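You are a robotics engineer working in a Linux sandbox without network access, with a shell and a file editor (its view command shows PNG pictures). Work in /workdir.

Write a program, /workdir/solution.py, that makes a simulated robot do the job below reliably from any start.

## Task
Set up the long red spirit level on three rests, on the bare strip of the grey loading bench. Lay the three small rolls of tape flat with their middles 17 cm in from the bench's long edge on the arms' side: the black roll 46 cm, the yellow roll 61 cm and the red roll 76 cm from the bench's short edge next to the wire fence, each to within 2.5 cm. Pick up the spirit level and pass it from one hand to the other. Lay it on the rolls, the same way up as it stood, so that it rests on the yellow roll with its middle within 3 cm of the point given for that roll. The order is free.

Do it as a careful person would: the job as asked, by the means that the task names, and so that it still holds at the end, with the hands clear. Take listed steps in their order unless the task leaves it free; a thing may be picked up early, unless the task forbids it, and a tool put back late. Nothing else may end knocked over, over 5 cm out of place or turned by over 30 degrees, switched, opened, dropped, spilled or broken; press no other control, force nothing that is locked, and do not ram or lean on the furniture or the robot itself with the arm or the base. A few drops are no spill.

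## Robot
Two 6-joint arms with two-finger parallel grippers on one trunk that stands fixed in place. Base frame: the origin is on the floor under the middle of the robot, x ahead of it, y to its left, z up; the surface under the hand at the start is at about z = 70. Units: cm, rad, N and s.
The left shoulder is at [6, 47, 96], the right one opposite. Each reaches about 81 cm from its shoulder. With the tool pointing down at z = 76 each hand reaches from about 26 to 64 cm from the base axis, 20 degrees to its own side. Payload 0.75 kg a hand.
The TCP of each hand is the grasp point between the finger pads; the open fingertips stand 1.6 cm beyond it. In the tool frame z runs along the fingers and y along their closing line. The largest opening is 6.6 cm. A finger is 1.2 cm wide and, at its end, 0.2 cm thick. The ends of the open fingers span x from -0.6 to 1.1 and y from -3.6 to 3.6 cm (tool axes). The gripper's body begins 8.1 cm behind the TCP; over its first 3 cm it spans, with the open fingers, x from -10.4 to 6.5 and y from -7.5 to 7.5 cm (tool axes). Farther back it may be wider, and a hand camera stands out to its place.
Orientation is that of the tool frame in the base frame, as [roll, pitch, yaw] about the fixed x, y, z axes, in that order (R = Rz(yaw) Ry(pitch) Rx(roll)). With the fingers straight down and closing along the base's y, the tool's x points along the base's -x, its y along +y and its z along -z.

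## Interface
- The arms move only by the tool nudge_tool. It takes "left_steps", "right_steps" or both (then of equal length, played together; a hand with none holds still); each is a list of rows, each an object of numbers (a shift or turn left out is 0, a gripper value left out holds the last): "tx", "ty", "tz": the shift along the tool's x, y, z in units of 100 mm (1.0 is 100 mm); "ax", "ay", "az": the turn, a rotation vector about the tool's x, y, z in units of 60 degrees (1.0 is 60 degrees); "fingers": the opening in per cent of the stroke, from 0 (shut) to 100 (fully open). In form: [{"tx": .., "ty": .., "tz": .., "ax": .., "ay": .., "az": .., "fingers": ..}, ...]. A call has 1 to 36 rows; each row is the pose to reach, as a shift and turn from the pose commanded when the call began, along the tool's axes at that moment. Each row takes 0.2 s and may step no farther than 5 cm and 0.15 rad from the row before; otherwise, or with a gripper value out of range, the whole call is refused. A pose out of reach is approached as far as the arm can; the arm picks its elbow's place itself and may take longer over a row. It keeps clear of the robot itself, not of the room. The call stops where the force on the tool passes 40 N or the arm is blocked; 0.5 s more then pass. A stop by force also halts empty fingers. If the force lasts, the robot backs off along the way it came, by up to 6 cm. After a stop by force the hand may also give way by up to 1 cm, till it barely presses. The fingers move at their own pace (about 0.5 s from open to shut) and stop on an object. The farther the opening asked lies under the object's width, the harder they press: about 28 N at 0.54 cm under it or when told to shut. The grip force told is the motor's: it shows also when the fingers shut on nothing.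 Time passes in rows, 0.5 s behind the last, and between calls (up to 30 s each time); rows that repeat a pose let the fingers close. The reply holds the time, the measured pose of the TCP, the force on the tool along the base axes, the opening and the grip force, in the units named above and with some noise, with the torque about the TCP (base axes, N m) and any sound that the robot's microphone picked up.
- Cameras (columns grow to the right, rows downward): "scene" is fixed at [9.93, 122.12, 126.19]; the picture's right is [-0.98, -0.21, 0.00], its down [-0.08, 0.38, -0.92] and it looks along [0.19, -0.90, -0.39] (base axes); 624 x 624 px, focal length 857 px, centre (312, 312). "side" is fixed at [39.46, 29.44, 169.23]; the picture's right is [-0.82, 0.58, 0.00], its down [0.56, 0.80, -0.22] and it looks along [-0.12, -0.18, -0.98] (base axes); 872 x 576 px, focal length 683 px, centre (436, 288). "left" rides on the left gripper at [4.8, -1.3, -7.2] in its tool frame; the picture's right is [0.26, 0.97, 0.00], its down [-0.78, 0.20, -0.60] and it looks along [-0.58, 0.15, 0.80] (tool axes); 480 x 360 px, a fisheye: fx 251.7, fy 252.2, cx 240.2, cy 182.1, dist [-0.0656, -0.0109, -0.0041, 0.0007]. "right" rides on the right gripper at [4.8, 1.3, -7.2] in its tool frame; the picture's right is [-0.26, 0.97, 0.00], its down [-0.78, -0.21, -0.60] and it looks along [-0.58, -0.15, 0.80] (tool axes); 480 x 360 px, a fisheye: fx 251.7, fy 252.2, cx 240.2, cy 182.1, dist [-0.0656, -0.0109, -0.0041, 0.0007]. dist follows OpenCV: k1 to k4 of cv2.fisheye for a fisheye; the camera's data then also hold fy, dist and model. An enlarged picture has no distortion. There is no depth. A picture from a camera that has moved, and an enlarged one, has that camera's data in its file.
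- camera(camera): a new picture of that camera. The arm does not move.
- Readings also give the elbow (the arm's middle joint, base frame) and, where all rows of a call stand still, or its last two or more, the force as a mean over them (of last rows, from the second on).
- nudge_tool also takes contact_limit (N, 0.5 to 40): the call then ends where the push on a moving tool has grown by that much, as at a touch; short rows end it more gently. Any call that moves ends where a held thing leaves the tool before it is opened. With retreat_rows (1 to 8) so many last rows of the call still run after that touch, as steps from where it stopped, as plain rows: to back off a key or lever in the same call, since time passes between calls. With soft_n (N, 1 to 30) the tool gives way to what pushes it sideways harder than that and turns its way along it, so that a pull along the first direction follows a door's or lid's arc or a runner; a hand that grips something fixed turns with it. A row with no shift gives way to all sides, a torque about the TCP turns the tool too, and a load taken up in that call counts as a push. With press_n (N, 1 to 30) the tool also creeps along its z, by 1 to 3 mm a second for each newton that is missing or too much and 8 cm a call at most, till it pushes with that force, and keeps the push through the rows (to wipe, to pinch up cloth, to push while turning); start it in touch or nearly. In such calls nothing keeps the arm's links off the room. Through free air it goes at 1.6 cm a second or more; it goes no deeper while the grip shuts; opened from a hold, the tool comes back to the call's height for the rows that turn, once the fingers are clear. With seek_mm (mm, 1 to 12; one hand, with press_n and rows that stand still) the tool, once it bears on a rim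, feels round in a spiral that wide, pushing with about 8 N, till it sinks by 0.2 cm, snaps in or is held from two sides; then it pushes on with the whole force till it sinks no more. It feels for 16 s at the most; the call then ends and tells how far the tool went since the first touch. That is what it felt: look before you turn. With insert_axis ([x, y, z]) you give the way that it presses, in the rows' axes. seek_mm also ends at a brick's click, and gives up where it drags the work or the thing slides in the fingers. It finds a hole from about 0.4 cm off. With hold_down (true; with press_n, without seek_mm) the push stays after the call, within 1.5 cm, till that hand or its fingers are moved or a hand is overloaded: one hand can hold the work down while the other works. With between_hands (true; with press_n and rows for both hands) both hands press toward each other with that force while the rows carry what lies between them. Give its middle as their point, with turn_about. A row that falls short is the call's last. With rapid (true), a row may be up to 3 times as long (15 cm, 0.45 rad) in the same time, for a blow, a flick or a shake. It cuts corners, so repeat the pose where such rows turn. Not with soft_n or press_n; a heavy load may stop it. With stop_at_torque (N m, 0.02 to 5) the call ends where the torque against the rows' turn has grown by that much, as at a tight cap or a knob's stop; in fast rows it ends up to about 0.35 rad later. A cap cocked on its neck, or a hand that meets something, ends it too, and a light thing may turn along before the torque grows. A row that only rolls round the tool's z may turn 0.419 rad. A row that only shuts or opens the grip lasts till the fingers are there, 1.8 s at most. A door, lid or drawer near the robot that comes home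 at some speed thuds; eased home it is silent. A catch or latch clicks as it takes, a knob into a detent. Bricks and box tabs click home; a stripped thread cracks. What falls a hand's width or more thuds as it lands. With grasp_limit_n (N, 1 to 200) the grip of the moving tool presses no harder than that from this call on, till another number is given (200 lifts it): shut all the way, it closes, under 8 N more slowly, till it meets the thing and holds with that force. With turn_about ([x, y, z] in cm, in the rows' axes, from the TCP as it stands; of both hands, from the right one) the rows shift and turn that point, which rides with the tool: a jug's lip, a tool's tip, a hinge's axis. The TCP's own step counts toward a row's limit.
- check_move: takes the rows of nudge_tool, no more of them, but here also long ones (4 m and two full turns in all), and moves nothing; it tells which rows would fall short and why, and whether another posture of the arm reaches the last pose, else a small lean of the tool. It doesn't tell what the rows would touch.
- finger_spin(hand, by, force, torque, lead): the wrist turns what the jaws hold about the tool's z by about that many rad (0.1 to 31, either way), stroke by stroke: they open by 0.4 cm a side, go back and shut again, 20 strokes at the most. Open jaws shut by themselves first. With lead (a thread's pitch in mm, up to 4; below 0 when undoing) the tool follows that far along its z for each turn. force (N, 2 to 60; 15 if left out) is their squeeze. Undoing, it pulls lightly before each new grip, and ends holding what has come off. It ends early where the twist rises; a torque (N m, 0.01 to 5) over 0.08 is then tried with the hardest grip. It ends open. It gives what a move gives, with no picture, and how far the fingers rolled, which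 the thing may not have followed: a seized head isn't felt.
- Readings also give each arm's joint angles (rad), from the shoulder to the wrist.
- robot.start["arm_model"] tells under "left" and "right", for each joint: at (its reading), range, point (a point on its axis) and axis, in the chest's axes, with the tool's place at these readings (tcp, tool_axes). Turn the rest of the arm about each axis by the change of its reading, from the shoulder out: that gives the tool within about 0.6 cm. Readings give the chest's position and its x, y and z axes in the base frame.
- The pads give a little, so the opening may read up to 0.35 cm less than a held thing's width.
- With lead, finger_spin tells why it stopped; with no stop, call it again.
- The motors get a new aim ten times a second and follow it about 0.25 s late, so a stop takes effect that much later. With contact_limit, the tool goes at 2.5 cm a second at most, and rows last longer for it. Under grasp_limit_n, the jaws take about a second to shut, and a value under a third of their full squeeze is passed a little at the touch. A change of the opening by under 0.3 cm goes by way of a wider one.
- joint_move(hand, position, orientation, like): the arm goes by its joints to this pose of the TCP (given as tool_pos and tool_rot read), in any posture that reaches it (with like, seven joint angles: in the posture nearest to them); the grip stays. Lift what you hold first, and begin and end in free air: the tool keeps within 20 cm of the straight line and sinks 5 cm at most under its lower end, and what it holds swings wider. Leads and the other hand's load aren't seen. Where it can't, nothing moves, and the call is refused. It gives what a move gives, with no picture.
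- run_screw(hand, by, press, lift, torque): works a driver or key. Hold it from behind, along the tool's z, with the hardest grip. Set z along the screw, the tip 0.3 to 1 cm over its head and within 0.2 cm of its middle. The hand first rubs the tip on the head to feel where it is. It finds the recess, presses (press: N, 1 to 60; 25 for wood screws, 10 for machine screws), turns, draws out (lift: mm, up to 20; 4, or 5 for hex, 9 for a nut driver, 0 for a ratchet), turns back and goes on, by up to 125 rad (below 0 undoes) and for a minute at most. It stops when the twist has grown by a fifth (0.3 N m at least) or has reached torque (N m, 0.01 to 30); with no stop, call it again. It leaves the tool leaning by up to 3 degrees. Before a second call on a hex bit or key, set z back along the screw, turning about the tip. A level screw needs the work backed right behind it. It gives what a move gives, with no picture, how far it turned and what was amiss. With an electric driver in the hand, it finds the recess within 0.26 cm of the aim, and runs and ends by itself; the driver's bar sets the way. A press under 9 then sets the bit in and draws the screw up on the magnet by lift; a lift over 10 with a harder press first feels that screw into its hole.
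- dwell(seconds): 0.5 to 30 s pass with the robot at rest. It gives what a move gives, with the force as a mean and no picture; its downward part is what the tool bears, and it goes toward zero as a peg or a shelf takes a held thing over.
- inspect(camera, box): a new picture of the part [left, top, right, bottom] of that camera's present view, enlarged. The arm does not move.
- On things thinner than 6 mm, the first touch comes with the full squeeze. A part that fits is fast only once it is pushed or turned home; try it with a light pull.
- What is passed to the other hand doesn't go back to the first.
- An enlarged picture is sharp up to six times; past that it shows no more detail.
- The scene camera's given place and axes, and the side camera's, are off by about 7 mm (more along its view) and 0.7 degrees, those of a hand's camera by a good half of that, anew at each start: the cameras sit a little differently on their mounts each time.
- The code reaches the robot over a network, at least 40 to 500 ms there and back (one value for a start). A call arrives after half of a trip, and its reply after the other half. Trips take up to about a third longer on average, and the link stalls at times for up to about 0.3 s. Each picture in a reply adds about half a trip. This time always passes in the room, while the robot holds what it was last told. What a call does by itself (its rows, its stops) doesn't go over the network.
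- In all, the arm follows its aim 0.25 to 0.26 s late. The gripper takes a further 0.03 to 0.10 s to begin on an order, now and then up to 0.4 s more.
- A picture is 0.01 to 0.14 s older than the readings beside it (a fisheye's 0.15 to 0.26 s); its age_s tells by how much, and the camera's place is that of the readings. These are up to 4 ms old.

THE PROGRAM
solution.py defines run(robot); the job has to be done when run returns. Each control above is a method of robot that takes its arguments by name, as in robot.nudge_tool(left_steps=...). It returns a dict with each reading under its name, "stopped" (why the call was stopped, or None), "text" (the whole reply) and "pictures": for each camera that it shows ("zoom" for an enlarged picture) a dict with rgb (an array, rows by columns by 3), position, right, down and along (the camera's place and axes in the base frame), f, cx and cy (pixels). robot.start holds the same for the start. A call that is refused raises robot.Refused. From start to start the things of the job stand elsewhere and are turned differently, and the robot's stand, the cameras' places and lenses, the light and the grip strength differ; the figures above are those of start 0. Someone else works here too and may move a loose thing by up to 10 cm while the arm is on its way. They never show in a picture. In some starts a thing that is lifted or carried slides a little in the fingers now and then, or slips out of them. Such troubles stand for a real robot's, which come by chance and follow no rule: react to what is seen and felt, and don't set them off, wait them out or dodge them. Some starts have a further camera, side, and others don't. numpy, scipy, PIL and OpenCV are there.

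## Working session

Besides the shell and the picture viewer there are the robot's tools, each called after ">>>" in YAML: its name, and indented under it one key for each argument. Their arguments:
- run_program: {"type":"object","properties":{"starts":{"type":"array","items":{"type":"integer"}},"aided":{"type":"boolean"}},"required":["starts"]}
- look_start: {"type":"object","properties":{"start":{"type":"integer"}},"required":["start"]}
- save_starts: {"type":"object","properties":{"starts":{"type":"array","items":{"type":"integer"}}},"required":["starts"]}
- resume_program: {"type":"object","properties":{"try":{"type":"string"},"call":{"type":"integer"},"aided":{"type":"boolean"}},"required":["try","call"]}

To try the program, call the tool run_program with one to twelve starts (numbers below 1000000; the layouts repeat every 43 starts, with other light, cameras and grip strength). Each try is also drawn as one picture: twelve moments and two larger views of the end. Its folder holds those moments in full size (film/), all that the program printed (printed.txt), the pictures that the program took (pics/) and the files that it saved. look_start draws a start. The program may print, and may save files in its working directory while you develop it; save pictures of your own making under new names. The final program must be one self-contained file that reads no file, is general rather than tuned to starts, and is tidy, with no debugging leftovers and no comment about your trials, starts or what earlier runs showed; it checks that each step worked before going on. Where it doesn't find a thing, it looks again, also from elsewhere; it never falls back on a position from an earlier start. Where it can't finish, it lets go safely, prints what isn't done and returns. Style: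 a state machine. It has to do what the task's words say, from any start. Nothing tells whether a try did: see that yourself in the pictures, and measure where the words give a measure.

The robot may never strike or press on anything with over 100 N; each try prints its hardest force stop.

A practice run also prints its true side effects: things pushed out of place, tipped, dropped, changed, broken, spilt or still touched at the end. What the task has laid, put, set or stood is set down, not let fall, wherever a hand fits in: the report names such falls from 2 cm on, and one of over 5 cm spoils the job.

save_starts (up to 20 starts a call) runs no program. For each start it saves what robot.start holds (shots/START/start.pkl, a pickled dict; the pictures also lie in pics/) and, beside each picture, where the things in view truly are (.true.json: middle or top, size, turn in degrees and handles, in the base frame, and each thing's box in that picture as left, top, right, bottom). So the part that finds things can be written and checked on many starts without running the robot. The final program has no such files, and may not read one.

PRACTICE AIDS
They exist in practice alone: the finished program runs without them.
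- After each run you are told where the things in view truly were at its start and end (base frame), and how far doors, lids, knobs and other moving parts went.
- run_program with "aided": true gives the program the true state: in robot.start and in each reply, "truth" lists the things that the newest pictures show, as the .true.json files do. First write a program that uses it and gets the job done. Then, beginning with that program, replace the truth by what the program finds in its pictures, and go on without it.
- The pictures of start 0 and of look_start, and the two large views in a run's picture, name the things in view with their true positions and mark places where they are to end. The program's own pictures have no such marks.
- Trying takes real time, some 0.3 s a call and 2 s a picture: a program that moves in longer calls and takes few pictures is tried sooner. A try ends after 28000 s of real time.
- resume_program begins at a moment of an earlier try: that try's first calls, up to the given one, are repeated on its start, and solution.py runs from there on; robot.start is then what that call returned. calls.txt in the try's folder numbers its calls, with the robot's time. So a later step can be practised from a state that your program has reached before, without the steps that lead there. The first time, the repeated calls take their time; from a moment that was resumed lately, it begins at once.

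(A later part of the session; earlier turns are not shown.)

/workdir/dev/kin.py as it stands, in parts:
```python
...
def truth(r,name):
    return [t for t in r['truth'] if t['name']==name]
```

View /workdir/my/a.png

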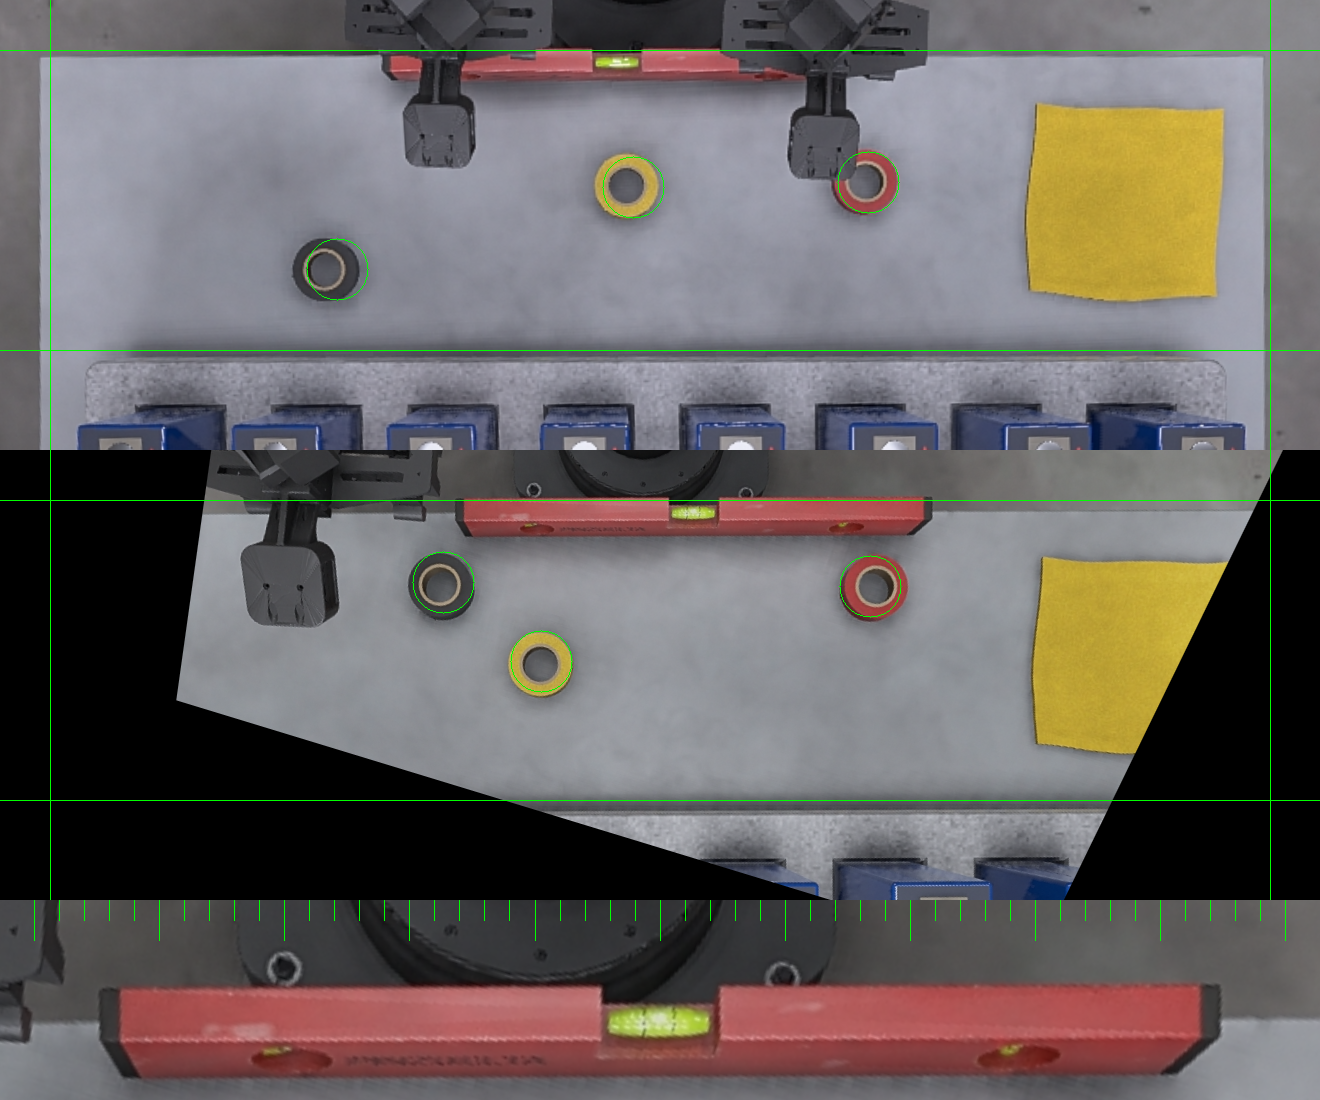

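```bash
cd /workdir; mkdir -p src; cat > src/p1_head.py <<'E'
"""Lay three rolls of tape in a row on the bench, pass the spirit level from hand to hand and rest it on them.

Units are cm and rad, in the robot's base frame. The hand cameras find the things and the bench's
edges, and the same pictures calibrate the arms' joint offsets. The job itself is a state machine (Job).
"""
import itertools
import math
from collections import namedtuple

import cv2
import numpy as np
from scipy.spatial.transform import Rotation

# The task's measures: from the bench's edge on the arms' side, and from its edge at the fence (to the right).
GOAL_INSET = 17.0
GOAL_ALONG = {"black": 46.0, "yellow": 61.0, "red": 76.0}

# Sizes of the things.
BENCH_TOP, BENCH_LENGTH, STRIP_DEPTH = 70.0, 122.0, 30.0
TRAY_TOP, CELLS_INSET, CELLS_TOP = 80.5, 34.5, 95.5
ROLL_RADIUS, ROLL_HOLE, ROLL_HEIGHT = 3.1, 1.7, 1.9
LEVEL_HALF = np.array([22.5, 1.1, 2.6])
LEVEL_RED, LEVEL_NOTCH = 21.65, 2.35

# The gripper. Finger points are (x, distance out from the pad, z) in the tool frame.
FULL_OPENING, TIP = 6.6, 1.6
FINGER_HULL = np.array([[x, y, z] for z, xs, ys in ((TIP, (-0.3, 0.85), (0.0, 0.3)), (-3.5, (-2.3, 2.4), (0.2, 2.4)),
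                                                    (-8.0, (-3.0, 3.0), (0.3, 2.6))) for x in xs for y in ys])
FINGER_EDGES = (([-0.17, 0.0, TIP], [0.8, 0.0, TIP], [0.0, -1.0, 0.3]),
                ([-0.17, 0.0, TIP], [-1.04, 0.23, -0.9], [-1.0, -1.0, 0.0]),
                ([0.8, 0.22, TIP], [1.31, 1.29, -0.9], [1.0, 1.0, 0.5]))

UP = np.array([0.0, 0.0, 1.0])
Pose = namedtuple("Pose", "pos axes")


# ---------------------------------------------------------------- geometry

def turn(vector):
    """The rotation matrix of a rotation vector."""
    return cv2.Rodrigues(np.asarray(vector, float))[0]


def turn_of(matrix):
    """The rotation vector of a rotation matrix."""
    return Rotation.from_matrix(matrix).as_rotvec()


def compose(outer, inner):
    return Pose(outer.pos + outer.axes @ inner.pos, outer.axes @ inner.axes)


def inverse(pose):
    return Pose(-pose.axes.T @ pose.pos, pose.axes.T)


def place(pose, points):
    """Points given in a pose's own frame, in the outer frame."""
    return np.asarray(points, float) @ pose.axes.T + pose.pos


def within(pose, points):
    """Points of the outer frame, in a pose's own frame."""
    return (np.asarray(points, float) - pose.pos) @ pose.axes


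def shifted(pose, shift):
    return Pose(pose.pos + shift, pose.axes)


def blend(first, second, part):
    return Pose(first.pos + part * (second.pos - first.pos),
                first.axes @ turn(part * turn_of(first.axes.T @ second.axes)))


def flat_pose(x, y, z, yaw=0.0):
    return Pose(np.array([x, y, z], float), turn(yaw * UP))


def yaw_of(pose):
    return math.atan2(pose.axes[1, 0], pose.axes[0, 0])


def tool_axes(heading, lean):
    """Fingers down, leaning forward toward a heading; the hand camera looks that way."""
    return turn(heading * UP) @ turn([0.0, -lean, 0.0]) @ np.diag([-1.0, 1.0, -1.0])


def unit(vectors):
    return vectors / np.maximum(np.linalg.norm(vectors, axis=-1, keepdims=True), 1e-9)


def apart(first, second):
    """Distance in the horizontal plane."""
    return float(np.hypot(first[0] - second[0], first[1] - second[1]))


def ramp(values, low, high):
    return np.clip((values - low) / (high - low), 0.0, 1.0)


def box_points(low, high, step):
    """A grid of points that fills a box."""
    lines = [np.linspace(a, b, max(2, round((b - a) / step) + 1)) for a, b in zip(low, high)]
    return np.array(list(itertools.product(*lines)))


def finger_points(points, opening, side):
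    return (np.asarray(points, float) + [0.0, opening / 2, 0.0]) * [1.0, side, 1.0]

E
cat > src/p2_vision.py <<'E'

# ---------------------------------------------------------------- pictures

Fit = namedtuple("Fit", "pose support count pixels")


def sample(image, pixels):
    pixels = np.asarray(pixels, np.float32)
    grid = pixels if pixels.ndim == 3 else pixels[None]
    values = cv2.remap(image, grid[..., 0], grid[..., 1], cv2.INTER_LINEAR)
    return values if pixels.ndim == 3 else values[0]


def flat_grid(xs, ys, z):
    return np.stack(np.broadcast_arrays(xs[:, None], ys[None, :], z), axis=-1)


class View:
    """A picture, its camera model and the best estimate of where the camera was (pose)."""

    def __init__(self, picture):
        left, _, right = np.linalg.svd(np.column_stack([picture["right"], picture["down"], picture["along"]]))
        self.read = self.pose = Pose(np.array(picture["position"], float), left @ right)
        self.focal = np.array([picture["f"], picture.get("fy", picture["f"])], float)
        self.centre = np.array([picture["cx"], picture["cy"]], float) - 0.5
        self.fisheye = np.array(picture["dist"], float) if picture.get("model") == "fisheye" else None
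        rgb = cv2.GaussianBlur(np.asarray(picture["rgb"], np.float32), (0, 0), 0.7)
        rows, columns = np.indices(rgb.shape[:2])
        self.free = np.zeros(rgb.shape[:2], np.float32)
        self.free[3:-3, 3:-3] = 1.0
        if self.fisheye is not None:
            self.free[np.hypot(columns - self.centre[0], rows - self.centre[1]) > 0.92 * self.focal[0]] = 0.0
        self.tone = rgb / self.bench_colour(rgb)
        red, green, blue = np.moveaxis(self.tone, 2, 0)
        self.pale = self.tone.min(axis=2)
        self.redness = (red - green) / (red + green + 0.1)
        self.yellowness = (np.minimum(red, green) - blue) / (np.minimum(red, green) + blue + 0.1)

    def bench_colour(self, rgb):
        """The colour of the bench, which is the palest large area at its height in front of the robot."""
        pixels = self.project(flat_grid(np.arange(25.0, 60.0), np.arange(-50.0, 50.0), BENCH_TOP)).reshape(-1, 2)
        colours = sample(rgb, pixels)[sample(self.free, pixels) > 0.99]
        if len(colours) < 30:
            colours = rgb[self.free > 0]
        low, high = np.percentile(colours.min(axis=1), [65, 90])
        chosen = colours[(colours.min(axis=1) >= low) & (colours.min(axis=1) <= high)]
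        return np.maximum(np.median(chosen, axis=0), 1.0)

    def to_pixels(self, local):
        """Pixels of points given in the camera's own frame."""
        radius = np.maximum(np.hypot(local[..., 0], local[..., 1]), 1e-9)
        angle = np.minimum(np.arctan2(radius, local[..., 2]), 1.45)
        if self.fisheye is None:
            spread = np.tan(angle)
        else:
            spread = angle * np.polyval(np.r_[self.fisheye[::-1], 1.0], angle ** 2)
        return local[..., :2] * (spread / radius)[..., None] * self.focal + self.centre

    def project(self, points):
        return self.to_pixels(within(self.pose, points))

    def rays(self, pixels):
        """Unit rays of pixels, in the camera's own frame."""
        offset = (pixels - self.centre) / self.focal
        spread = np.linalg.norm(offset, axis=-1)
        angle = np.arctan(spread)
        if self.fisheye is not None:
            for _ in range(12):
                angle = spread / np.polyval(np.r_[self.fisheye[::-1], 1.0], angle ** 2)
        return np.column_stack([unit(offset) * np.sin(angle)[:, None], np.cos(angle)])

    def hide(self, corners, margin):
        """Takes the picture of a convex body out of the area that is searched."""
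        points = np.vstack([np.linspace(a, b, 8) for a, b in itertools.combinations(corners, 2)])
        hull = cv2.convexHull(self.project(points).astype(np.int32))
        cv2.fillConvexPoly(self.free, hull, 0.0)
        cv2.polylines(self.free, [hull], True, 0.0, 2 * margin)

    def sees(self, points):
        return sample(self.free, self.project(points)) > 0.99


def straight_edge(start, end, outward, step):
    """Points of an outline, with the direction along it and the one out of the thing."""
    start, end = np.asarray(start, float), np.asarray(end, float)
    count = max(2, round(float(np.linalg.norm(end - start)) / step))
    points = start + (end - start) * ((np.arange(count) + 0.5) / count)[:, None]
    return np.stack(np.broadcast_arrays(points, unit(end - start), np.asarray(outward, float)))


def match_edges(view, image, outline, reach, least):
    """Looks across an outline for the steepest outward rise. Gives pixels, normals, and masks: seen, matched."""
    points, along, outward = outline
    pixels = view.project(points)
    normals = unit(view.project(points + 0.02 * along) - pixels)[:, ::-1] * [1.0, -1.0]
    normals *= np.sign(np.sum((view.project(points + 0.02 * outward) - pixels) * normals, axis=1))[:, None]
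    offsets = np.arange(-reach - 1.5, reach + 1.6, 0.5)
    track = pixels[:, None] + offsets[None, :, None] * normals[:, None]
    profile, free = sample(image, track), sample(view.free, track) > 0.99
    rise = (profile[:, 4:] - profile[:, :-4]) * (free[:, 4:] & free[:, :-4])
    best, index = np.clip(rise.argmax(axis=1), 1, rise.shape[1] - 2), np.arange(len(points))
    before, peak, after = rise[index, best - 1], rise[index, best], rise[index, best + 1]
    offset = offsets[2:-2][best] + 0.25 * (after - before) / np.maximum(2 * peak - before - after, 1e-6)
    middle = len(offsets) // 2
    seen = free[:, middle - 3:middle + 4].all(axis=1)
    matched = seen & (peak > least) & (np.minimum(before, after) > 0) & (peak >= np.maximum(before, after))
    return pixels + np.where(matched, offset, 0.0)[:, None] * normals, normals, seen, matched


def fit_outline(view, image, outline_of, start, freedom, reaches, least):
    """Moves a thing until its outline lies on the edges in the picture.

    outline_of gives the outline in the thing's frame for an eye in that frame; freedom holds how far it may
    shift along, and turn about, its own axes. Support is the share of the visible outline that found an edge.
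    """
    freedom = np.asarray(freedom, float)
    change = np.zeros(6)

    def moved(values):
        return compose(start, Pose((values * freedom)[:3], turn((values * freedom)[3:])))

    for reach in reaches:
        pose = moved(change)
        local = outline_of(within(pose, view.pose.pos))
        outline = place(pose, local[0]), local[1] @ pose.axes.T, local[2] @ pose.axes.T
        pixels, normals, seen, matched = match_edges(view, image, outline, reach, least)
        if matched.sum() < 5:
            return Fit(start, 0.0, 0, pixels[matched])
        points, pixels, normals = local[0][matched], pixels[matched], normals[matched]

        def misses(values):
            return np.sum((view.project(place(moved(values), points)) - pixels) * normals, axis=1)

        for _ in range(4):
            miss = misses(change)
            slopes = np.column_stack([(misses(change + 1e-3 * step) - miss) / 1e-3 for step in np.eye(6)])
            weighted = slopes / (1 + (miss / max(0.6, reach / 3)) ** 2)[:, None]
            change -= np.linalg.solve(weighted.T @ slopes + np.eye(6), weighted.T @ miss + change)
    close = np.abs(misses(change)) < 1.2
    return Fit(moved(change), close.sum() / seen.sum(), int(close.sum()), pixels[close])


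def find_fingers(view, tool, opening):
    """Where the fingertips show the tool to be, as a shift along its own axes; None where they don't show."""
    outline = np.concatenate([straight_edge(finger_points(a, opening, side), finger_points(b, opening, side),
                                            np.multiply(out, [1.0, side, 1.0]), 0.2)[:, 1:-1]
                              for side in (-1, 1) for a, b, out in FINGER_EDGES], axis=1)
    fit = fit_outline(view, view.tone[..., 1].copy(), lambda eye: outline, tool, [0.5, 0.5, 0.5, 0, 0, 0],
                      (24, 14, 7, 3, 2), 0.1)
    return within(tool, fit.pose.pos) if fit.support > 0.7 else None


def roll_outline(eye):
    angles = np.arange(48) * 2 * math.pi / 48
    outward = np.column_stack([np.cos(angles), np.sin(angles), 0 * angles])
    points = ROLL_RADIUS * outward
    points[outward @ eye < ROLL_RADIUS, 2] = ROLL_HEIGHT
    return np.stack([points, np.cross(UP, outward), outward])


def ring_mean(values, free, inner, outer, step):
    """The mean of a map over a ring round each of its cells, and the share of that ring which is in view."""
    span = np.arange(-math.ceil(outer / step), math.ceil(outer / step) + 1) * step
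    radius = np.hypot(span[:, None], span[None, :])
    kernel = ((radius >= inner) & (radius <= outer)).astype(np.float32)
    share = cv2.filter2D(free, -1, kernel / kernel.sum(), borderType=cv2.BORDER_CONSTANT)
    total = cv2.filter2D(values * free, -1, kernel / kernel.sum(), borderType=cv2.BORDER_CONSTANT)
    return total / np.maximum(share, 0.05), share


def find_roll(view, colour, area):
    """The roll of a colour, lying flat within (x, x, y, y): a Fit with the middle of its underside, or None."""
    step = 0.2
    xs, ys = np.arange(area[0] - 5, area[1] + 5, step), np.arange(area[2] - 5, area[3] + 5, step)
    pixels = view.project(flat_grid(xs, ys, BENCH_TOP + ROLL_HEIGHT))
    free = (sample(view.free, pixels) > 0.99).astype(np.float32)
    if colour == "black":
        tone = sample(view.tone, pixels)
        tape = ramp(-tone.max(axis=2), -0.75, -0.55) * ramp(-np.ptp(tone, axis=2), -0.2, -0.1)
        core = ramp(tone[..., 0] - tone[..., 2], 0.04, 0.16) * ramp(-sample(view.redness, pixels), -0.25, -0.15)
        unlike = 1 - ring_mean(core, free, ROLL_HOLE, ROLL_HOLE + 0.35, step)[0]
    else:
        tape = (ramp(sample(view.redness, pixels), 0.15, 0.28) if colour == "red" else
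                ramp(sample(view.yellowness, pixels), 0.15, 0.3) * ramp(sample(view.tone, pixels)[..., 0], 0.4, 0.7))
        unlike = ring_mean(tape, free, 0.0, ROLL_HOLE - 0.3, step)[0]
    body, share = ring_mean(tape, free, ROLL_HOLE + 0.55, ROLL_RADIUS - 0.15, step)
    around = ring_mean(tape, free, ROLL_RADIUS + 0.4, ROLL_RADIUS + 1.2, step)[0]
    score = (body - 0.8 * unlike - 0.6 * around) * ramp(share, 0.25, 0.6)
    for _ in range(3):
        row, column = np.unravel_index(score.argmax(), score.shape)
        if score[row, column] < 0.15:
            break
        guess = flat_pose(xs[row], ys[column], BENCH_TOP)
        size = view.focal[0] / np.linalg.norm(guess.pos - view.pose.pos)
        fit = fit_outline(view, view.pale, roll_outline, guess, [1, 1, 1, 0, 0, 0], (max(3.0, 0.7 * size), 3, 2), 0.06)
        if fit.support > 0.5 and fit.count >= 16 and np.linalg.norm(fit.pose.pos - guess.pos) < 3.0:
            return fit
        score[np.hypot(xs[:, None] - xs[row], ys[None, :] - ys[column]) < 2.0] = 0.0
    return None


def level_outline(eye):
    """The outline of the level's red part; its x runs along it and its z through the vial."""
    edges = []
    facing = {(axis, sign): sign * eye[axis] > LEVEL_HALF[axis] for axis in (1, 2) for sign in (-1, 1)}
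    for side, top, end in itertools.product((-1, 1), repeat=3):
        corner = LEVEL_HALF * [0, side, top]
        if facing[1, side] != facing[2, top]:
            near = LEVEL_NOTCH + 0.5 if top > 0 else 0.0
            edges.append(straight_edge(corner + [end * near, 0, 0], corner + [end * (LEVEL_RED - 0.5), 0, 0],
                                       [0, side, top], 0.8))
    for (axis, sign), end in itertools.product([key for key in facing if facing[key]], (-1, 1)):
        middle = np.array([end * LEVEL_RED, 0.0, 0.0]) + sign * LEVEL_HALF[axis] * np.eye(3)[axis]
        half = 0.8 * LEVEL_HALF[3 - axis] * np.eye(3)[3 - axis]
        edges.append(straight_edge(middle - half, middle + half, [end, 0, 0], 0.5))
    if facing[2, 1] and abs(eye[0]) > LEVEL_NOTCH:
        rim = np.array([math.copysign(LEVEL_NOTCH, eye[0]), 0.0, LEVEL_HALF[2]])
        edges.append(straight_edge(rim - [0, 0.4, 0], rim + [0, 0.4, 0], [-rim[0], 0, 0], 0.3))
    return np.concatenate(edges, axis=1) if edges else np.zeros((3, 1, 3))


def fit_level(view, guess, freedom, reaches):
    return fit_outline(view, -view.redness, level_outline, guess, freedom, reaches, 0.05)


def find_level(view, area, base=BENCH_TOP, lying=False):
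    """The level on a surface at height base, standing or else lying on a side: a Fit, or None."""
    step = 0.3
    height, width = 2 * LEVEL_HALF[[1, 2] if lying else [2, 1]]
    xs, ys = np.arange(area[0], area[1], step), np.arange(area[2], area[3], step)
    red = ((view.redness > 0.22) * view.free).astype(np.float32)
    solid = np.logical_and.reduce([sample(red, view.project(flat_grid(xs, ys, base + part * height))) > 0.5
                                   for part in (0.1, 0.5, 0.9)])
    cells = flat_grid(xs, ys, base)[solid][:, :2]
    if len(cells) * step ** 2 < 6 * width:
        return None
    bands = []
    for yaw in np.radians(np.arange(0.0, 180.0, 1.0)):
        across = cells @ [-math.sin(yaw), math.cos(yaw)]
        counts = np.convolve(np.bincount(((across - across.min()) / step).astype(int)), np.ones(round(width / step)))
        bands.append((counts.max(), yaw, across.min() + (counts.argmax() + 1) * step - width / 2))
    _, yaw, across = max(bands)
    line = flat_pose(-across * math.sin(yaw), across * math.cos(yaw), base + height / 2, yaw)
    run = np.arange(-110.0, 110.0, step)
    axis = place(line, run[:, None] * [1.0, 0.0, 0.0] + (height / 2 - 0.3) * UP)
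    vial = np.mean([sample(view.yellowness * (view.redness < 0.02), view.project(axis - 0.9 * UP + side * line.axes[:, 1]))
                    > 0.3 for side in ((-1.5, 1.5) if lying else (0.0,))], axis=0)
    reach = np.abs(np.arange(-90, 91)) * step
    score = (np.convolve((2 * sample(red, view.project(axis)) - 1) * view.sees(axis),
                         (reach > LEVEL_NOTCH) * np.where(reach < LEVEL_RED, 1.0, -1.0), "same")
             + 2 * np.convolve(vial, reach < LEVEL_NOTCH, "same"))
    guess = shifted(line, run[score.argmax()] * line.axes[:, 0])
    if lying:
        sides = place(guess, [[[x, y * side, 0.0] for x in (-1, 0, 1) for y in (1.2, 1.6, 2.0)] for side in (1, -1)])
        notch = 1.0 if np.diff(sample(view.redness, view.project(sides)).mean(axis=1)) > 0 else -1.0
        guess = Pose(guess.pos, guess.axes @ turn([-notch * math.pi / 2, 0.0, 0.0]))
    freedom = [2.0, 0.15, 1.5, 0.0, 0.1, 0.005] if lying else [2.0, 1.5, 0.15, 0.0, 0.005, 0.1]
    fit = fit_level(view, guess, freedom, (12, 6, 3, 2))
    return fit if fit.support > 0.5 and fit.count >= 25 else None


def find_bench_edge(view, edge, length, slack):
    """Pixels of one of the bench's edges, or None. The edge runs along the pose's x; the bench lies toward its y."""
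    step = 0.25
    along, across = np.arange(1.0, length - 1.0, 0.5), np.arange(-slack - 1.0, slack + 1.0, step)
    pixels = view.project(place(edge, flat_grid(along, across, 0.0)))
    plain = (view.free * (view.redness < 0.1) * (view.yellowness < 0.2)).astype(np.float32)
    usable = cv2.erode((sample(plain, pixels) > 0.99).astype(np.uint8), np.ones((1, 7), np.uint8))[:, 2:-2]
    pale = sample(view.pale, pixels)
    rise = ramp(pale[:, 4:] - pale[:, :-4], 0.04, 0.25) * ramp(pale[:, 4:], 0.6, 0.8) * usable
    rows, columns = np.nonzero(rise)
    if len(rows) < 20:
        return None
    lines = []
    for slope in np.arange(-1.0, 1.001, 0.025) * min(0.16, 0.02 * slack):
        offset = across[2:-2][columns] - slope * along[rows]
        votes = np.convolve(np.bincount(((offset - offset.min()) / step).astype(int), rise[rows, columns]), [1, 2, 1], "same")
        lines.append((votes.max(), slope, offset.min() + (votes.argmax() + 0.5) * step))
    _, slope, offset = max(lines)
    guess = compose(edge, flat_pose(0.0, offset, 0.0, math.atan(slope)))
    outline = straight_edge([1.0, 0, 0], [length - 1.0, 0, 0], [0, -1, 0], 1.0)
    points = place(guess, outline[0])
    keep = np.linalg.norm(points - view.pose.pos, axis=1) < 50.0
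    for side in (-0.8, 0.8):
        keep &= sample(plain, view.project(points + side * guess.axes[:, 1])) > 0.99
    keep &= sample(view.pale, view.project(points + 0.8 * guess.axes[:, 1])) > 0.65
    if keep.sum() < 10:
        return None
    fit = fit_outline(view, -view.pale, lambda eye: outline[:, keep], guess, [0, 1.0, 0, 0, 0, 0.05], (4, 2), 0.05)
    return fit.pixels if fit.support > 0.5 and fit.count >= 10 else None

E
cat > dev/tv.py <<'E'
import sys,time; sys.path.insert(0,'dev')
from vis0 import start, truth
exec(open('src/p1_head.py').read()+open('src/p2_vision.py').read())
np.set_printoptions(linewidth=200,suppress=True,precision=2)
t0=time.time(); stat={}
for s in range(60):
    d=start(s); xc,yc,_=truth(d,'loading bench bare strip')[0]['top']
    rolls=np.array([t['centre'] for t in truth(d,'insulating tape')]); lv=np.array(truth(d,'spirit level')[0]['centre'])
    for c,pic in d['pictures'].items():
        v=View(pic); msg=''
        if c in('left','right'):
            tool=Pose(np.array(d[c+'_tool_pos']),Rotation.from_euler('xyz',d[c+'_tool_rot']).as_matrix())
            sh=find_fingers(v,tool,6.6); stat.setdefault((c,'fing'),[]).append(sh is not None)
            if sh is not None: tool=shifted(tool,tool.axes@sh)
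            for side in (-1,1): v.hide(place(tool,finger_points(FINGER_HULL,6.6,side)),4)
        for col in GOAL_ALONG:
            f=find_roll(v,col,(20,68,-68,68)); stat.setdefault((c,col),[]).append(f is not None)
            if f:
                e=np.linalg.norm(rolls[:,:2]-f.pose.pos[:2],axis=1).min()
                if e>(5 if c!='side' else 3.5): msg+=f' {col} {f.pose.pos} e{e:.1f} s{f.support:.2f} n{f.count}'
        f=find_level(v,(15,68,-68,68)); stat.setdefault((c,'level'),[]).append(f is not None)
        if f and apart(f.pose.pos,lv)>4: msg+=f' level {f.pose.pos-lv} s{f.support:.2f} n{f.count}'
        for nm,edge,L,ax,tv in (('long',flat_pose(30,62,70,-math.pi/2),122,0,xc-14.5),('short',flat_pose(30,-60,70,0),28,1,yc-61)):
            px=find_bench_edge(v,edge,L,14); stat.setdefault((c,nm),[]).append(px is not None)
            if px is not None:
                r=v.rays(px)@v.pose.axes.T; P=v.pose.pos+r*((70-v.pose.pos[2])/r[:,2])[:,None]
                e=np.median(P[:,ax])-tv
                if abs(e)>3.5: msg+=f' {nm} {e:.1f} n{len(px)}'
        if msg: print(s,c,msg)
print({k:sum(v) for k,v in stat.items()},time.time()-t0)
E
python3 dev/tv.py
```

```text
8 right  red [45.32 25.13 69.74] e5.2 s0.88 n42
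19 left  black [45.41 64.84 69.91] e43.2 s0.58 n22
22 right  short 4.0 n14
24 scene  black [ 29.26 -21.7   69.41] e5.6 s0.60 n29
29 scene  black [ 50.05 -36.73  70.54] e6.1 s0.96 n46
30 left  black [46.41 54.19 70.09] e23.6 s0.54 n19
33 right  long -4.3 n19
33 left  black [48.23 65.02 69.87] e34.7 s0.51 n20
39 scene  red [42.89 19.68 69.86] e5.5 s0.67 n32
40 scene  black [ 50.68 -42.83  70.2 ] e5.1 s1.00 n48 level [-0.38 -4.43  0.18] s0.93 n116
42 scene  black [ 48.62 -33.49  70.11] e5.5 s0.98 n47 level [-2.03 -3.76 -0.01] s0.85 n106
50 right  level [-1.   24.15 -0.03] s0.85 n52
55 left  yellow [41.94 -8.56 69.53] e9.5 s0.56 n18
{('scene', 'black'): 60, ('scene', 'yellow'): 58, ('scene', 'red'): 56, ('scene', 'level'): 59, ('scene', 'long'): 0, ('scene', 'short'): 0, ('right', 'fing'): 60, ('right', 'black'): 58, ('right', 'yellow'): 50, ('right', 'red'): 10, ('right', 'level'): 45, ('right', 'long'): 56, ('right', 'short'): 3, ('left', 'fing'): 60, ('left', 'black'): 17, ('left', 'yellow'): 43, ('left', 'red'): 58, ('left', 'level'): 44, ('left', 'long'): 52, ('left', 'short'): 0, ('side', 'black'): 59, ('side', 'yellow'): 60, ('side', 'red'): 60, ('side', 'level'): 58, ('side', 'long'): 0, ('side', 'short'): 0} 100.64900016784668
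```

```bash
cd /workdir; cat > src/p3_arm.py <<'E'

# ---------------------------------------------------------------- arms

JOINTS = [0, 1, 3, 4, 5, 6]
JOINT_LAG = np.array([0.003, 0.015, 0.008, 0.002, 0.004, 0.003])
MAX_ROWS, MAX_ROW_SHIFT, MAX_ROW_TURN = 36, 4.8, 0.14


class Trouble(Exception):
    """A step didn't work."""


class Arm:
    """One arm: its kinematics, its last readings and the errors that the pictures showed in them."""

    def __init__(self, start, name):
        model, chest = start["arm_model"][name], np.array(start["chest position"], float)
        left, _, right = np.linalg.svd(np.array(model["tool_axes"], float).T)
        self.name, self.side = name, 1.0 if name == "left" else -1.0
        self.zero, self.limits = np.array(model["at"])[JOINTS], np.array(model["range"])[JOINTS]
        self.points, self.hinges = np.array(model["point"])[JOINTS] + chest, unit(np.array(model["axis"])[JOINTS])
        self.home = Pose(np.array(model["tcp"]) + chest, left @ right)
        self.errors = np.zeros(12)  # six joint offsets, the shift of the arm's foot, the turn of its camera
        self.finger_shifts = []
        self.lag = np.zeros(6)  # how far friction keeps each joint behind its command
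        self.read(start)

    def read(self, reply):
        tool = Pose(np.array(reply[self.name + "_tool_pos"], float),
                    Rotation.from_euler("xyz", reply[self.name + "_tool_rot"]).as_matrix())
        joints = np.array(reply[self.name + "_joint angles"], float)[JOINTS]
        refined = self.solve_chain(tool, joints)
        self.joints = joints if refined is None or np.abs(refined - joints).max() > 0.01 else refined
        self.opening = float(reply[self.name + "_width"])

    def chain(self, joints):
        """The tool's pose at these joint angles, and a point on each joint's axis and its direction."""
        link, points, hinges = Pose(np.zeros(3), np.eye(3)), [], []
        for point, hinge, angle in zip(self.points, self.hinges, joints - self.zero):
            points.append(place(link, point))
            hinges.append(link.axes @ hinge)
            rotation = turn(hinge * angle)
            link = compose(link, Pose(point - rotation @ point, rotation))
        return compose(link, self.home), np.array(points), np.array(hinges)

    def solve_chain(self, goal, joints):
        lever = 20.0
        for _ in range(30):
            tool, points, hinges = self.chain(joints)
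            miss = np.r_[goal.pos - tool.pos, lever * turn_of(goal.axes @ tool.axes.T)]
            if np.linalg.norm(miss) < 0.005:
                return joints
            slopes = np.vstack([np.cross(hinges, tool.pos - points).T, lever * hinges.T])
            step = np.linalg.solve(slopes.T @ slopes + 0.3 * np.eye(6), slopes.T @ miss)
            joints = np.clip(joints + step * min(1.0, 0.5 / np.abs(step).max()), *self.limits.T)
        return None

    def solve(self, goal, seed):
        """The joint readings at which the tool truly is at a pose, or None."""
        joints = self.solve_chain(shifted(goal, -self.errors[6:9]), seed + self.errors[:6])
        return None if joints is None else joints - self.errors[:6]

    def tool_at(self, joints):
        return shifted(self.chain(joints + self.errors[:6])[0], self.errors[6:9])

    @property
    def tool(self):
        """Where the tool truly is."""
        return self.tool_at(self.joints)

    def camera(self, joints, mount):
        """The camera's true pose, and its shift and turn for each of the errors."""
        tool, points, hinges = self.chain(joints + self.errors[:6])
        tip, rotation = TIP * UP, turn(self.errors[9:])
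        shift = np.median(self.finger_shifts, axis=0) if self.finger_shifts else np.zeros(3)
        pose = compose(tool, Pose(tip + rotation @ (mount.pos - shift - tip), rotation @ mount.axes))
        turns = np.vstack([hinges, np.zeros((3, 3)), tool.axes.T])
        shifts = np.vstack([np.cross(hinges, pose.pos - points), np.eye(3),
                            np.cross(tool.axes.T, pose.pos - place(tool, tip))])
        return shifted(pose, self.errors[6:9]), shifts, turns

    def posture(self, goal):
        """Joint readings for a pose with the elbow up and room to move in every joint, or None."""
        wrist = place(goal, [0.0, 0.0, -np.linalg.norm(self.home.pos - self.points[4])]) - self.points[1]
        span = np.linalg.norm(self.points[2] - self.points[1]) + np.linalg.norm(self.points[4] - self.points[2])
        if np.linalg.norm(wrist) > span - 1.2:
            return None
        joints = self.solve(goal, self.zero)
        if joints is None or joints[4] < 0.3 or np.min(np.abs(joints[:, None] - self.limits)) < 0.12:
            return None
        return joints

    def rows(self, waypoints, speed):
        """Rows that lead the tool through the waypoints in straight lines, each joint ahead by its lag."""
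        poses, last = [], self.tool
        for goal in waypoints:
            effort = max(np.linalg.norm(goal.pos - last.pos), 33.0 * np.linalg.norm(turn_of(last.axes.T @ goal.axes)))
            count = max(1, math.ceil(effort / (0.2 * speed)))
            poses += [blend(last, goal, (index + 1) / count) for index in range(count)]
            last = goal
        if len(poses) > 1:
            poses.insert(-1, blend(poses[-2], poses[-1], 0.67))
        joints, lag = self.joints, self.lag
        origin = inverse(self.chain(joints + lag)[0])
        steps = [Pose(np.zeros(3), np.eye(3))]
        for pose in poses:
            reached = self.solve(pose, joints)
            if reached is None:
                raise Trouble(f"the {self.name} hand can't reach its way")
            joints, lag = reached, np.clip(lag + 5.0 * (reached - joints), -JOINT_LAG, JOINT_LAG)
            step, before = compose(origin, self.chain(joints + lag)[0]), steps[-1]
            parts = math.ceil(max(np.linalg.norm(step.pos - before.pos) / MAX_ROW_SHIFT,
                                  np.linalg.norm(turn_of(before.axes.T @ step.axes)) / MAX_ROW_TURN, 1e-6))
            steps += [blend(before, step, (index + 1) / parts) for index in range(parts)]
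        return steps[1:], joints + lag


class Body:
    """The robot's two arms and its cameras."""

    def __init__(self, robot):
        self.robot = robot
        self.left, self.right = self.arms = [Arm(robot.start, name) for name in ("left", "right")]
        self.fixed_cameras = [name for name in ("side", "scene") if name in robot.start["pictures"]]

    def other(self, arm):
        return self.left if arm is self.right else self.right

    def call(self, control, **arguments):
        try:
            reply = getattr(self.robot, control)(**arguments)
        except self.robot.Refused as refusal:
            raise Trouble(f"{control} was refused: {refusal}") from refusal
        if "left_tool_pos" in reply:
            for arm in self.arms:
                arm.read(reply)
        return reply

    def move(self, paths, speed=15.0, opening=None):
        """Leads each arm through its waypoints at a speed in cm/s. Raises Trouble where the robot stops."""
        plans = {arm: arm.rows(waypoints, speed) for arm, waypoints in paths.items()}
        count = max(len(steps) for steps, _ in plans.values()) + 1
        for first in range(0, count, MAX_ROWS):
            arguments = {}
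            for arm, (steps, _) in plans.items():
                steps = steps + steps[-1:] * (count - len(steps))
                origin = inverse(steps[first - 1]) if first else Pose(np.zeros(3), np.eye(3))
                arguments[arm.name + "_steps"] = [self.row(compose(origin, step), opening)
                                                  for step in steps[first:first + MAX_ROWS]]
            stopped = self.call("nudge_tool", **arguments)["stopped"]
            if stopped:
                for arm in plans:
                    arm.lag = np.zeros(6)
                raise Trouble(f"the move was stopped: {stopped}")
        for arm, (_, command) in plans.items():
            arm.lag = np.clip(command - arm.joints, -JOINT_LAG, JOINT_LAG)

    @staticmethod
    def row(step, opening):
        values = np.r_[step.pos / 10.0, turn_of(step.axes) / math.radians(60.0)]
        row = dict(zip(("tx", "ty", "tz", "ax", "ay", "az"), values.tolist()))
        if opening is not None:
            row["fingers"] = float(np.clip(100.0 * opening / FULL_OPENING, 0.0, 100.0))
        return row

    def settle(self, arm, goal, tolerance=0.15, tries=4):
        """Takes up what is left of the way to a pose. Gives the distance that remains."""
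        for _ in range(tries):
            if np.linalg.norm(arm.tool.pos - goal.pos) < tolerance:
                break
            self.move({arm: [goal]}, speed=5.0)
        return float(np.linalg.norm(arm.tool.pos - goal.pos))

    def fingers(self, arm, *openings):
        """Moves the fingers through some openings, with the arm at rest."""
        still = Pose(np.zeros(3), np.eye(3))
        self.call("nudge_tool", **{arm.name + "_steps": [self.row(still, opening) for opening in openings + openings[-1:]]})

    def picture(self, camera):
        self.call("dwell", seconds=0.5)
        return View(self.call("camera", camera=camera)["pictures"][camera])

E
cat > src/p4_scene.py <<'E'

# ---------------------------------------------------------------- what the pictures show

ERROR_SPREAD = np.array([0.03, 0.02, 0.02, 0.07, 0.05, 0.07, 0.4, 0.4, 0.5, 0.007, 0.007, 0.007])


class Shot:
    """A picture from a hand camera, and what was measured in it."""

    def __init__(self, arm, view):
        self.arm, self.view, self.joints = arm, view, arm.joints
        self.mount = compose(inverse(arm.chain(arm.joints)[0]), view.read)
        self.marks = {}  # number of a roll's resting place: the vector from the camera to it
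        self.edges = {}  # 0 for the bench's long edge, 1 for its short one: rays along it
        self.rolls = {}  # colour: where this picture alone puts the roll

    def camera(self):
        return self.arm.camera(self.joints, self.mount)


class Scene:
    """The bench and the things on it. Each new picture also refines the errors of the arms' readings."""

    def __init__(self, body):
        self.body = body
        self.bench = flat_pose(30.0, -BENCH_LENGTH / 2, BENCH_TOP)  # its corner at the fence; a first guess
        self.slack = 15.0  # how far from that its edges are looked for
        self.shots = []
        self.marks = []  # places where a roll has been seen at rest
        self.mark_of = {}
        self.cloth = np.zeros((0, 2))

    def roll(self, colour):
        return self.marks[self.mark_of[colour]] if colour in self.mark_of else None

    def forget(self, colour):
        self.mark_of.pop(colour, None)

    def area(self):
        corners = place(self.bench, [[x, y, 0] for x in (0, STRIP_DEPTH) for y in (0, BENCH_LENGTH)])
        low, high = corners.min(axis=0) - self.slack, corners.max(axis=0) + self.slack
        return low[0], high[0], low[1], high[1]

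    def shoot(self, arm, holding=False):
        """Takes a picture with a hand's camera, and leaves its fingers out of it."""
        view = self.body.picture(arm.name)
        shot, tool = Shot(arm, view), arm.chain(arm.joints)[0]
        shift = None if holding or arm.opening < 5.0 else find_fingers(view, tool, arm.opening)
        if shift is not None:
            arm.finger_shifts.append(shift)
        view.pose = shot.camera()[0]
        for side in (-1, 1):
            view.hide(place(arm.tool, finger_points(FINGER_HULL, arm.opening, side)), 4 if arm.finger_shifts else 14)
        return shot

    def measure(self, shot, colours=tuple(GOAL_ALONG)):
        """Finds the bench's edges and the rolls in a picture."""
        view = shot.view
        view.pose = shot.camera()[0]
        shot.marks, shot.edges, shot.rolls = {}, {}, {}
        edges = ((compose(self.bench, flat_pose(0, BENCH_LENGTH, 0, -math.pi / 2)), BENCH_LENGTH), (self.bench, STRIP_DEPTH))
        for index, (edge, length) in enumerate(edges):
            pixels = find_bench_edge(view, edge, length, self.slack)
            if pixels is not None:
                shot.edges[index] = view.rays(pixels)
        for colour in colours:
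            fit = find_roll(view, colour, self.area())
            if fit is None:
                continue
            sight = fit.pose.pos - view.pose.pos
            distance = np.linalg.norm(sight)
            if distance > 50.0:
                continue
            spot = shot.rolls[colour] = (view.pose.pos + sight * (BENCH_TOP - view.pose.pos[2]) / sight[2])[:2]
            known = self.roll(colour)
            if known is None or apart(known, spot) > 0.015 * distance + 0.35 * self.slack:
                self.mark_of[colour] = len(self.marks)
                self.marks.append(spot)
            shot.marks[self.mark_of[colour]] = sight @ view.pose.axes
        if shot not in self.shots:
            self.shots.append(shot)

    def equations(self, shot, size):
        """How far a picture's measurements miss, and how that changes with each unknown, both in spreads."""
        camera, shifts, turns = shot.camera()
        first = 12 * self.body.arms.index(shot.arm)

        def block(weights, sights, targets):
            slopes = np.zeros((len(weights), size))
            slopes[:, first:first + 12] = weights @ shifts.T + np.cross(sights, weights) @ turns.T
            return np.sum(weights * (camera.pos + sights - targets), axis=1), slopes

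        for mark, local in shot.marks.items():
            sight = camera.axes @ local
            distance, aside = np.linalg.norm(sight), unit(np.cross(sight, [0.0, 1.0, 0.0]))
            spreads = [0.06 + 0.003 * distance] * 2 + [0.1 + 0.0007 * distance ** 2]
            weights = np.array([aside, np.cross(unit(sight), aside), unit(sight)]) / np.array(spreads)[:, None]
            misses, slopes = block(weights, sight, np.r_[self.marks[mark], BENCH_TOP])
            slopes[:, 27 + 2 * mark:29 + 2 * mark] = -weights[:, :2]
            yield misses, slopes
        for index, local in shot.edges.items():
            rays, normal = local @ camera.axes.T, self.bench.axes[:, index]
            sights = rays * ((BENCH_TOP - camera.pos[2]) / rays[:, 2])[:, None]
            weights = normal - np.outer(rays @ normal / rays[:, 2], UP)
            spreads = (0.06 + 0.003 * np.linalg.norm(sights, axis=1)) * math.sqrt(len(rays) / 4)
            weights /= (np.linalg.norm(weights, axis=1) * spreads)[:, None]
            misses, slopes = block(weights, sights, self.bench.pos)
            slopes[:, 24:26] = -weights[:, :2]
            slopes[:, 26] = -np.cross(camera.pos + sights - self.bench.pos, weights)[:, 2]
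            yield misses, slopes

    def adjust(self, tolerances=(4.0, 2.0, 2.0)):
        """Fits the arms' errors, the bench and the rolls' places to all pictures, with little weight on outliers."""
        size = 27 + 2 * len(self.marks)
        spread = np.r_[ERROR_SPREAD, ERROR_SPREAD, 20.0, 20.0, 0.1, np.full(size - 27, 20.0)]
        for tolerance in tolerances:
            normal = np.diag(1 / spread ** 2)
            pull = np.r_[self.body.left.errors, self.body.right.errors, np.zeros(size - 24)] / spread ** 2
            for shot in self.shots:
                for misses, slopes in self.equations(shot, size):
                    weight = 1 / (1 + np.sum(misses ** 2) / tolerance ** 2)
                    normal += weight * slopes.T @ slopes
                    pull += weight * slopes.T @ misses
            step = -np.linalg.solve(normal, pull)
            for index, arm in enumerate(self.body.arms):
                arm.errors = arm.errors + step[12 * index:12 * index + 12]
            self.bench = flat_pose(*(self.bench.pos[:2] + step[24:26]), BENCH_TOP, yaw_of(self.bench) + step[26])
            self.marks = [mark + change for mark, change in zip(self.marks, step[27:].reshape(-1, 2))]

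    def calibrate(self, shots):
        """Works out a set of first pictures: roughly, and then again with the errors known."""
        for self.slack, tolerances in ((15.0, (200.0, 60.0, 20.0, 8.0, 4.0, 2.0)), (4.0, (8.0, 4.0, 2.0)), (1.5, (4.0, 2.0))):
            self.marks, self.mark_of = [], {}
            for shot in shots:
                self.measure(shot)
            self.adjust(tolerances)
        for shot in shots:
            shot.view.pose = shot.camera()[0]

    def look(self, arm):
        shot = self.shoot(arm)
        self.measure(shot)
        self.adjust()
        self.measure(shot)
        return shot

E
cat > dev/rec.py <<'E'


# ---- development wrapper: records every call
import pickle as _pickle, traceback as _tb, time as _time
class _Rec:
    def __init__(s, robot):
        s._r=robot; s.start=robot.start; s.Refused=robot.Refused; s.log=[('start',None,robot.start)]; s.last=robot.start
    def __getattr__(s,name):
        f=getattr(s._r,name)
        def call(**k):
            r=f(**k); s.log.append((name,k,r)); s.last=r
            if r.get('stopped'): note('STOPPED',r['stopped'])
            for l in r['text'].split('\n'):
                if 'sound' in l or 'short' in l: note('TEXT',l)
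            return r
        return call
_notes=[]; _rec=[None]
def note(*a):
    _notes.append('[%d] '%(len(_rec[0].log)-1)+' '.join(np.array2string(x,precision=2,suppress_small=True) if isinstance(x,np.ndarray) else '%.2f'%x if isinstance(x,float) else str(x) for x in a))
def true(name):
    return [t for t in _rec[0].last.get('truth',[]) if t['name']==name]
_run=run
def run(robot):
    r=_rec[0]=_Rec(robot); del _notes[:]
    try: _run(r)
    except Exception: note(_tb.format_exc()); print(_tb.format_exc()[-600:])
    finally:
        open('notes.txt','w').write('\n'.join(_notes)+'\n')
        _pickle.dump([(n,k,{a:b for a,b in x.items() if a!='pictures'}|{'pictures':{c:{**p,'rgb':cv2.imencode('.png',p['rgb'])[1]} for c,p in x['pictures'].items() if n!='start' }}) for n,k,x in r.log],open('log.pkl','wb'))
E
cat > dev/e3.py <<'E'
def survey(body,scene):
    P=lambda x,y,z,h,l:Pose(np.array([x,y,z],float),tool_axes(h,l))
    shots=[]
    for r,l in ((P(34,-14,92,0,-0.2),P(34,14,92,0,-0.2)),(P(38,-25,88,1.3,0.2),P(36,32,90,0.3,-0.1)),(P(35,-40,88,-0.5,-0.1),P(38,25,88,-1.3,0.2))):
        body.move({body.right:[r],body.left:[l]},opening=FULL_OPENING)
        shots+=[scene.shoot(a) for a in body.arms]
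    scene.calibrate(shots)
    for s in shots: note(s.arm.name,{k:len(v) for k,v in s.edges.items()},{k:v.round(1).tolist() for k,v in s.rolls.items()})
    xc,yc,_=true('loading bench bare strip')[0]['top']
    note('bench err',scene.bench.pos-[xc-14.5,yc-61,70],math.degrees(yaw_of(scene.bench)))
    for c in GOAL_ALONG:
        if scene.roll(c) is not None: note(c,min((scene.roll(c)-t['centre'][:2] for t in true('insulating tape')),key=np.linalg.norm))
    for a in body.arms: note(a.name,np.degrees(a.errors[:6]),a.errors[6:9],np.array(a.finger_shifts).ravel())
    lv=None
    for s in shots:
        f=find_level(s.view,scene.area())
        if f:
            note('level',f.pose.pos-true('spirit level')[0]['centre'],math.degrees(yaw_of(f.pose)),f.support,f.count)
            if lv is None or f.count>lv.count: lv=f
    return lv.pose
def run(robot):
    body=Body(robot); scene=Scene(body)
    lv=survey(body,scene)
    arm=body.right if lv.pos[1]<0 else body.left; o=body.other(arm)
    body.move({o:[Pose(np.array([30,o.side*42,96.]),tool_axes(0,0))]})
    for off,lean,depth in ((4,0.5,2.4),(7,0.35,2.6),(0,0.35,3.6),(4,0.0,2.6)):
        ax=tool_axes(-arm.side*math.pi/2,lean)
        def grasp(lv):
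            yaw=(yaw_of(lv))%math.pi-math.pi/2; A=turn(yaw*UP)
            return Pose(lv.pos+A@np.array([0,arm.side*off,2.6-depth])-A@ax@np.array([0.3,0,TIP]),A@ax)
        g=grasp(lv); hov=shifted(g,[0,0,9])
        body.move({arm:[shifted(arm.tool,[0,0,2]),hov]},opening=FULL_OPENING)
        s=scene.look(arm); f=fit_level(s.view,lv,[2,1.5,0.15,0,0.005,0.1],(12,6,3,2)); lv=f.pose; g=grasp(lv)
        note('hover fit',f.pose.pos-true('spirit level')[0]['centre'],f.support,f.count)
        body.move({arm:[shifted(g,[0,0,4]),g]},speed=6,opening=5.0); note('arrive',arm.tool.pos-g.pos); note('settle',body.settle(arm,g),np.degrees(turn_of(arm.tool.axes@g.axes.T)))
        body.fingers(arm,3.5,2.6,0,0); note('off',off,'width',arm.opening,robot.last[arm.name+'_gripper_force'],true('spirit level'))
        try:
            body.move({arm:[shifted(g,[1.0,0,3.0])]},speed=5); note('lift',arm.tool.pos-g.pos,robot.last[arm.name+'_wrist_force'],true('spirit level'))
            body.call('dwell',seconds=5); note('5s',arm.opening,true('spirit level'))
            body.call('camera',camera='scene'); body.call('camera',camera=arm.name)
            body.move({arm:[shifted(g,[1.0,0,-0.1])]},speed=4); note('down',arm.tool.pos-g.pos,true('spirit level'))
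        except Trouble as t: note(t)
        body.fingers(arm,2.5,3.0,5.0); lv=shifted(lv,[1,0,0])
        body.move({arm:[shifted(g,[1.0,0,6])]},speed=6); note('after',true('spirit level'))
E
cat src/p1_head.py src/p2_vision.py src/p3_arm.py src/p4_scene.py dev/e3.py dev/rec.py > solution.py; python3 -c "import solution"
```

```text
(no output)
```

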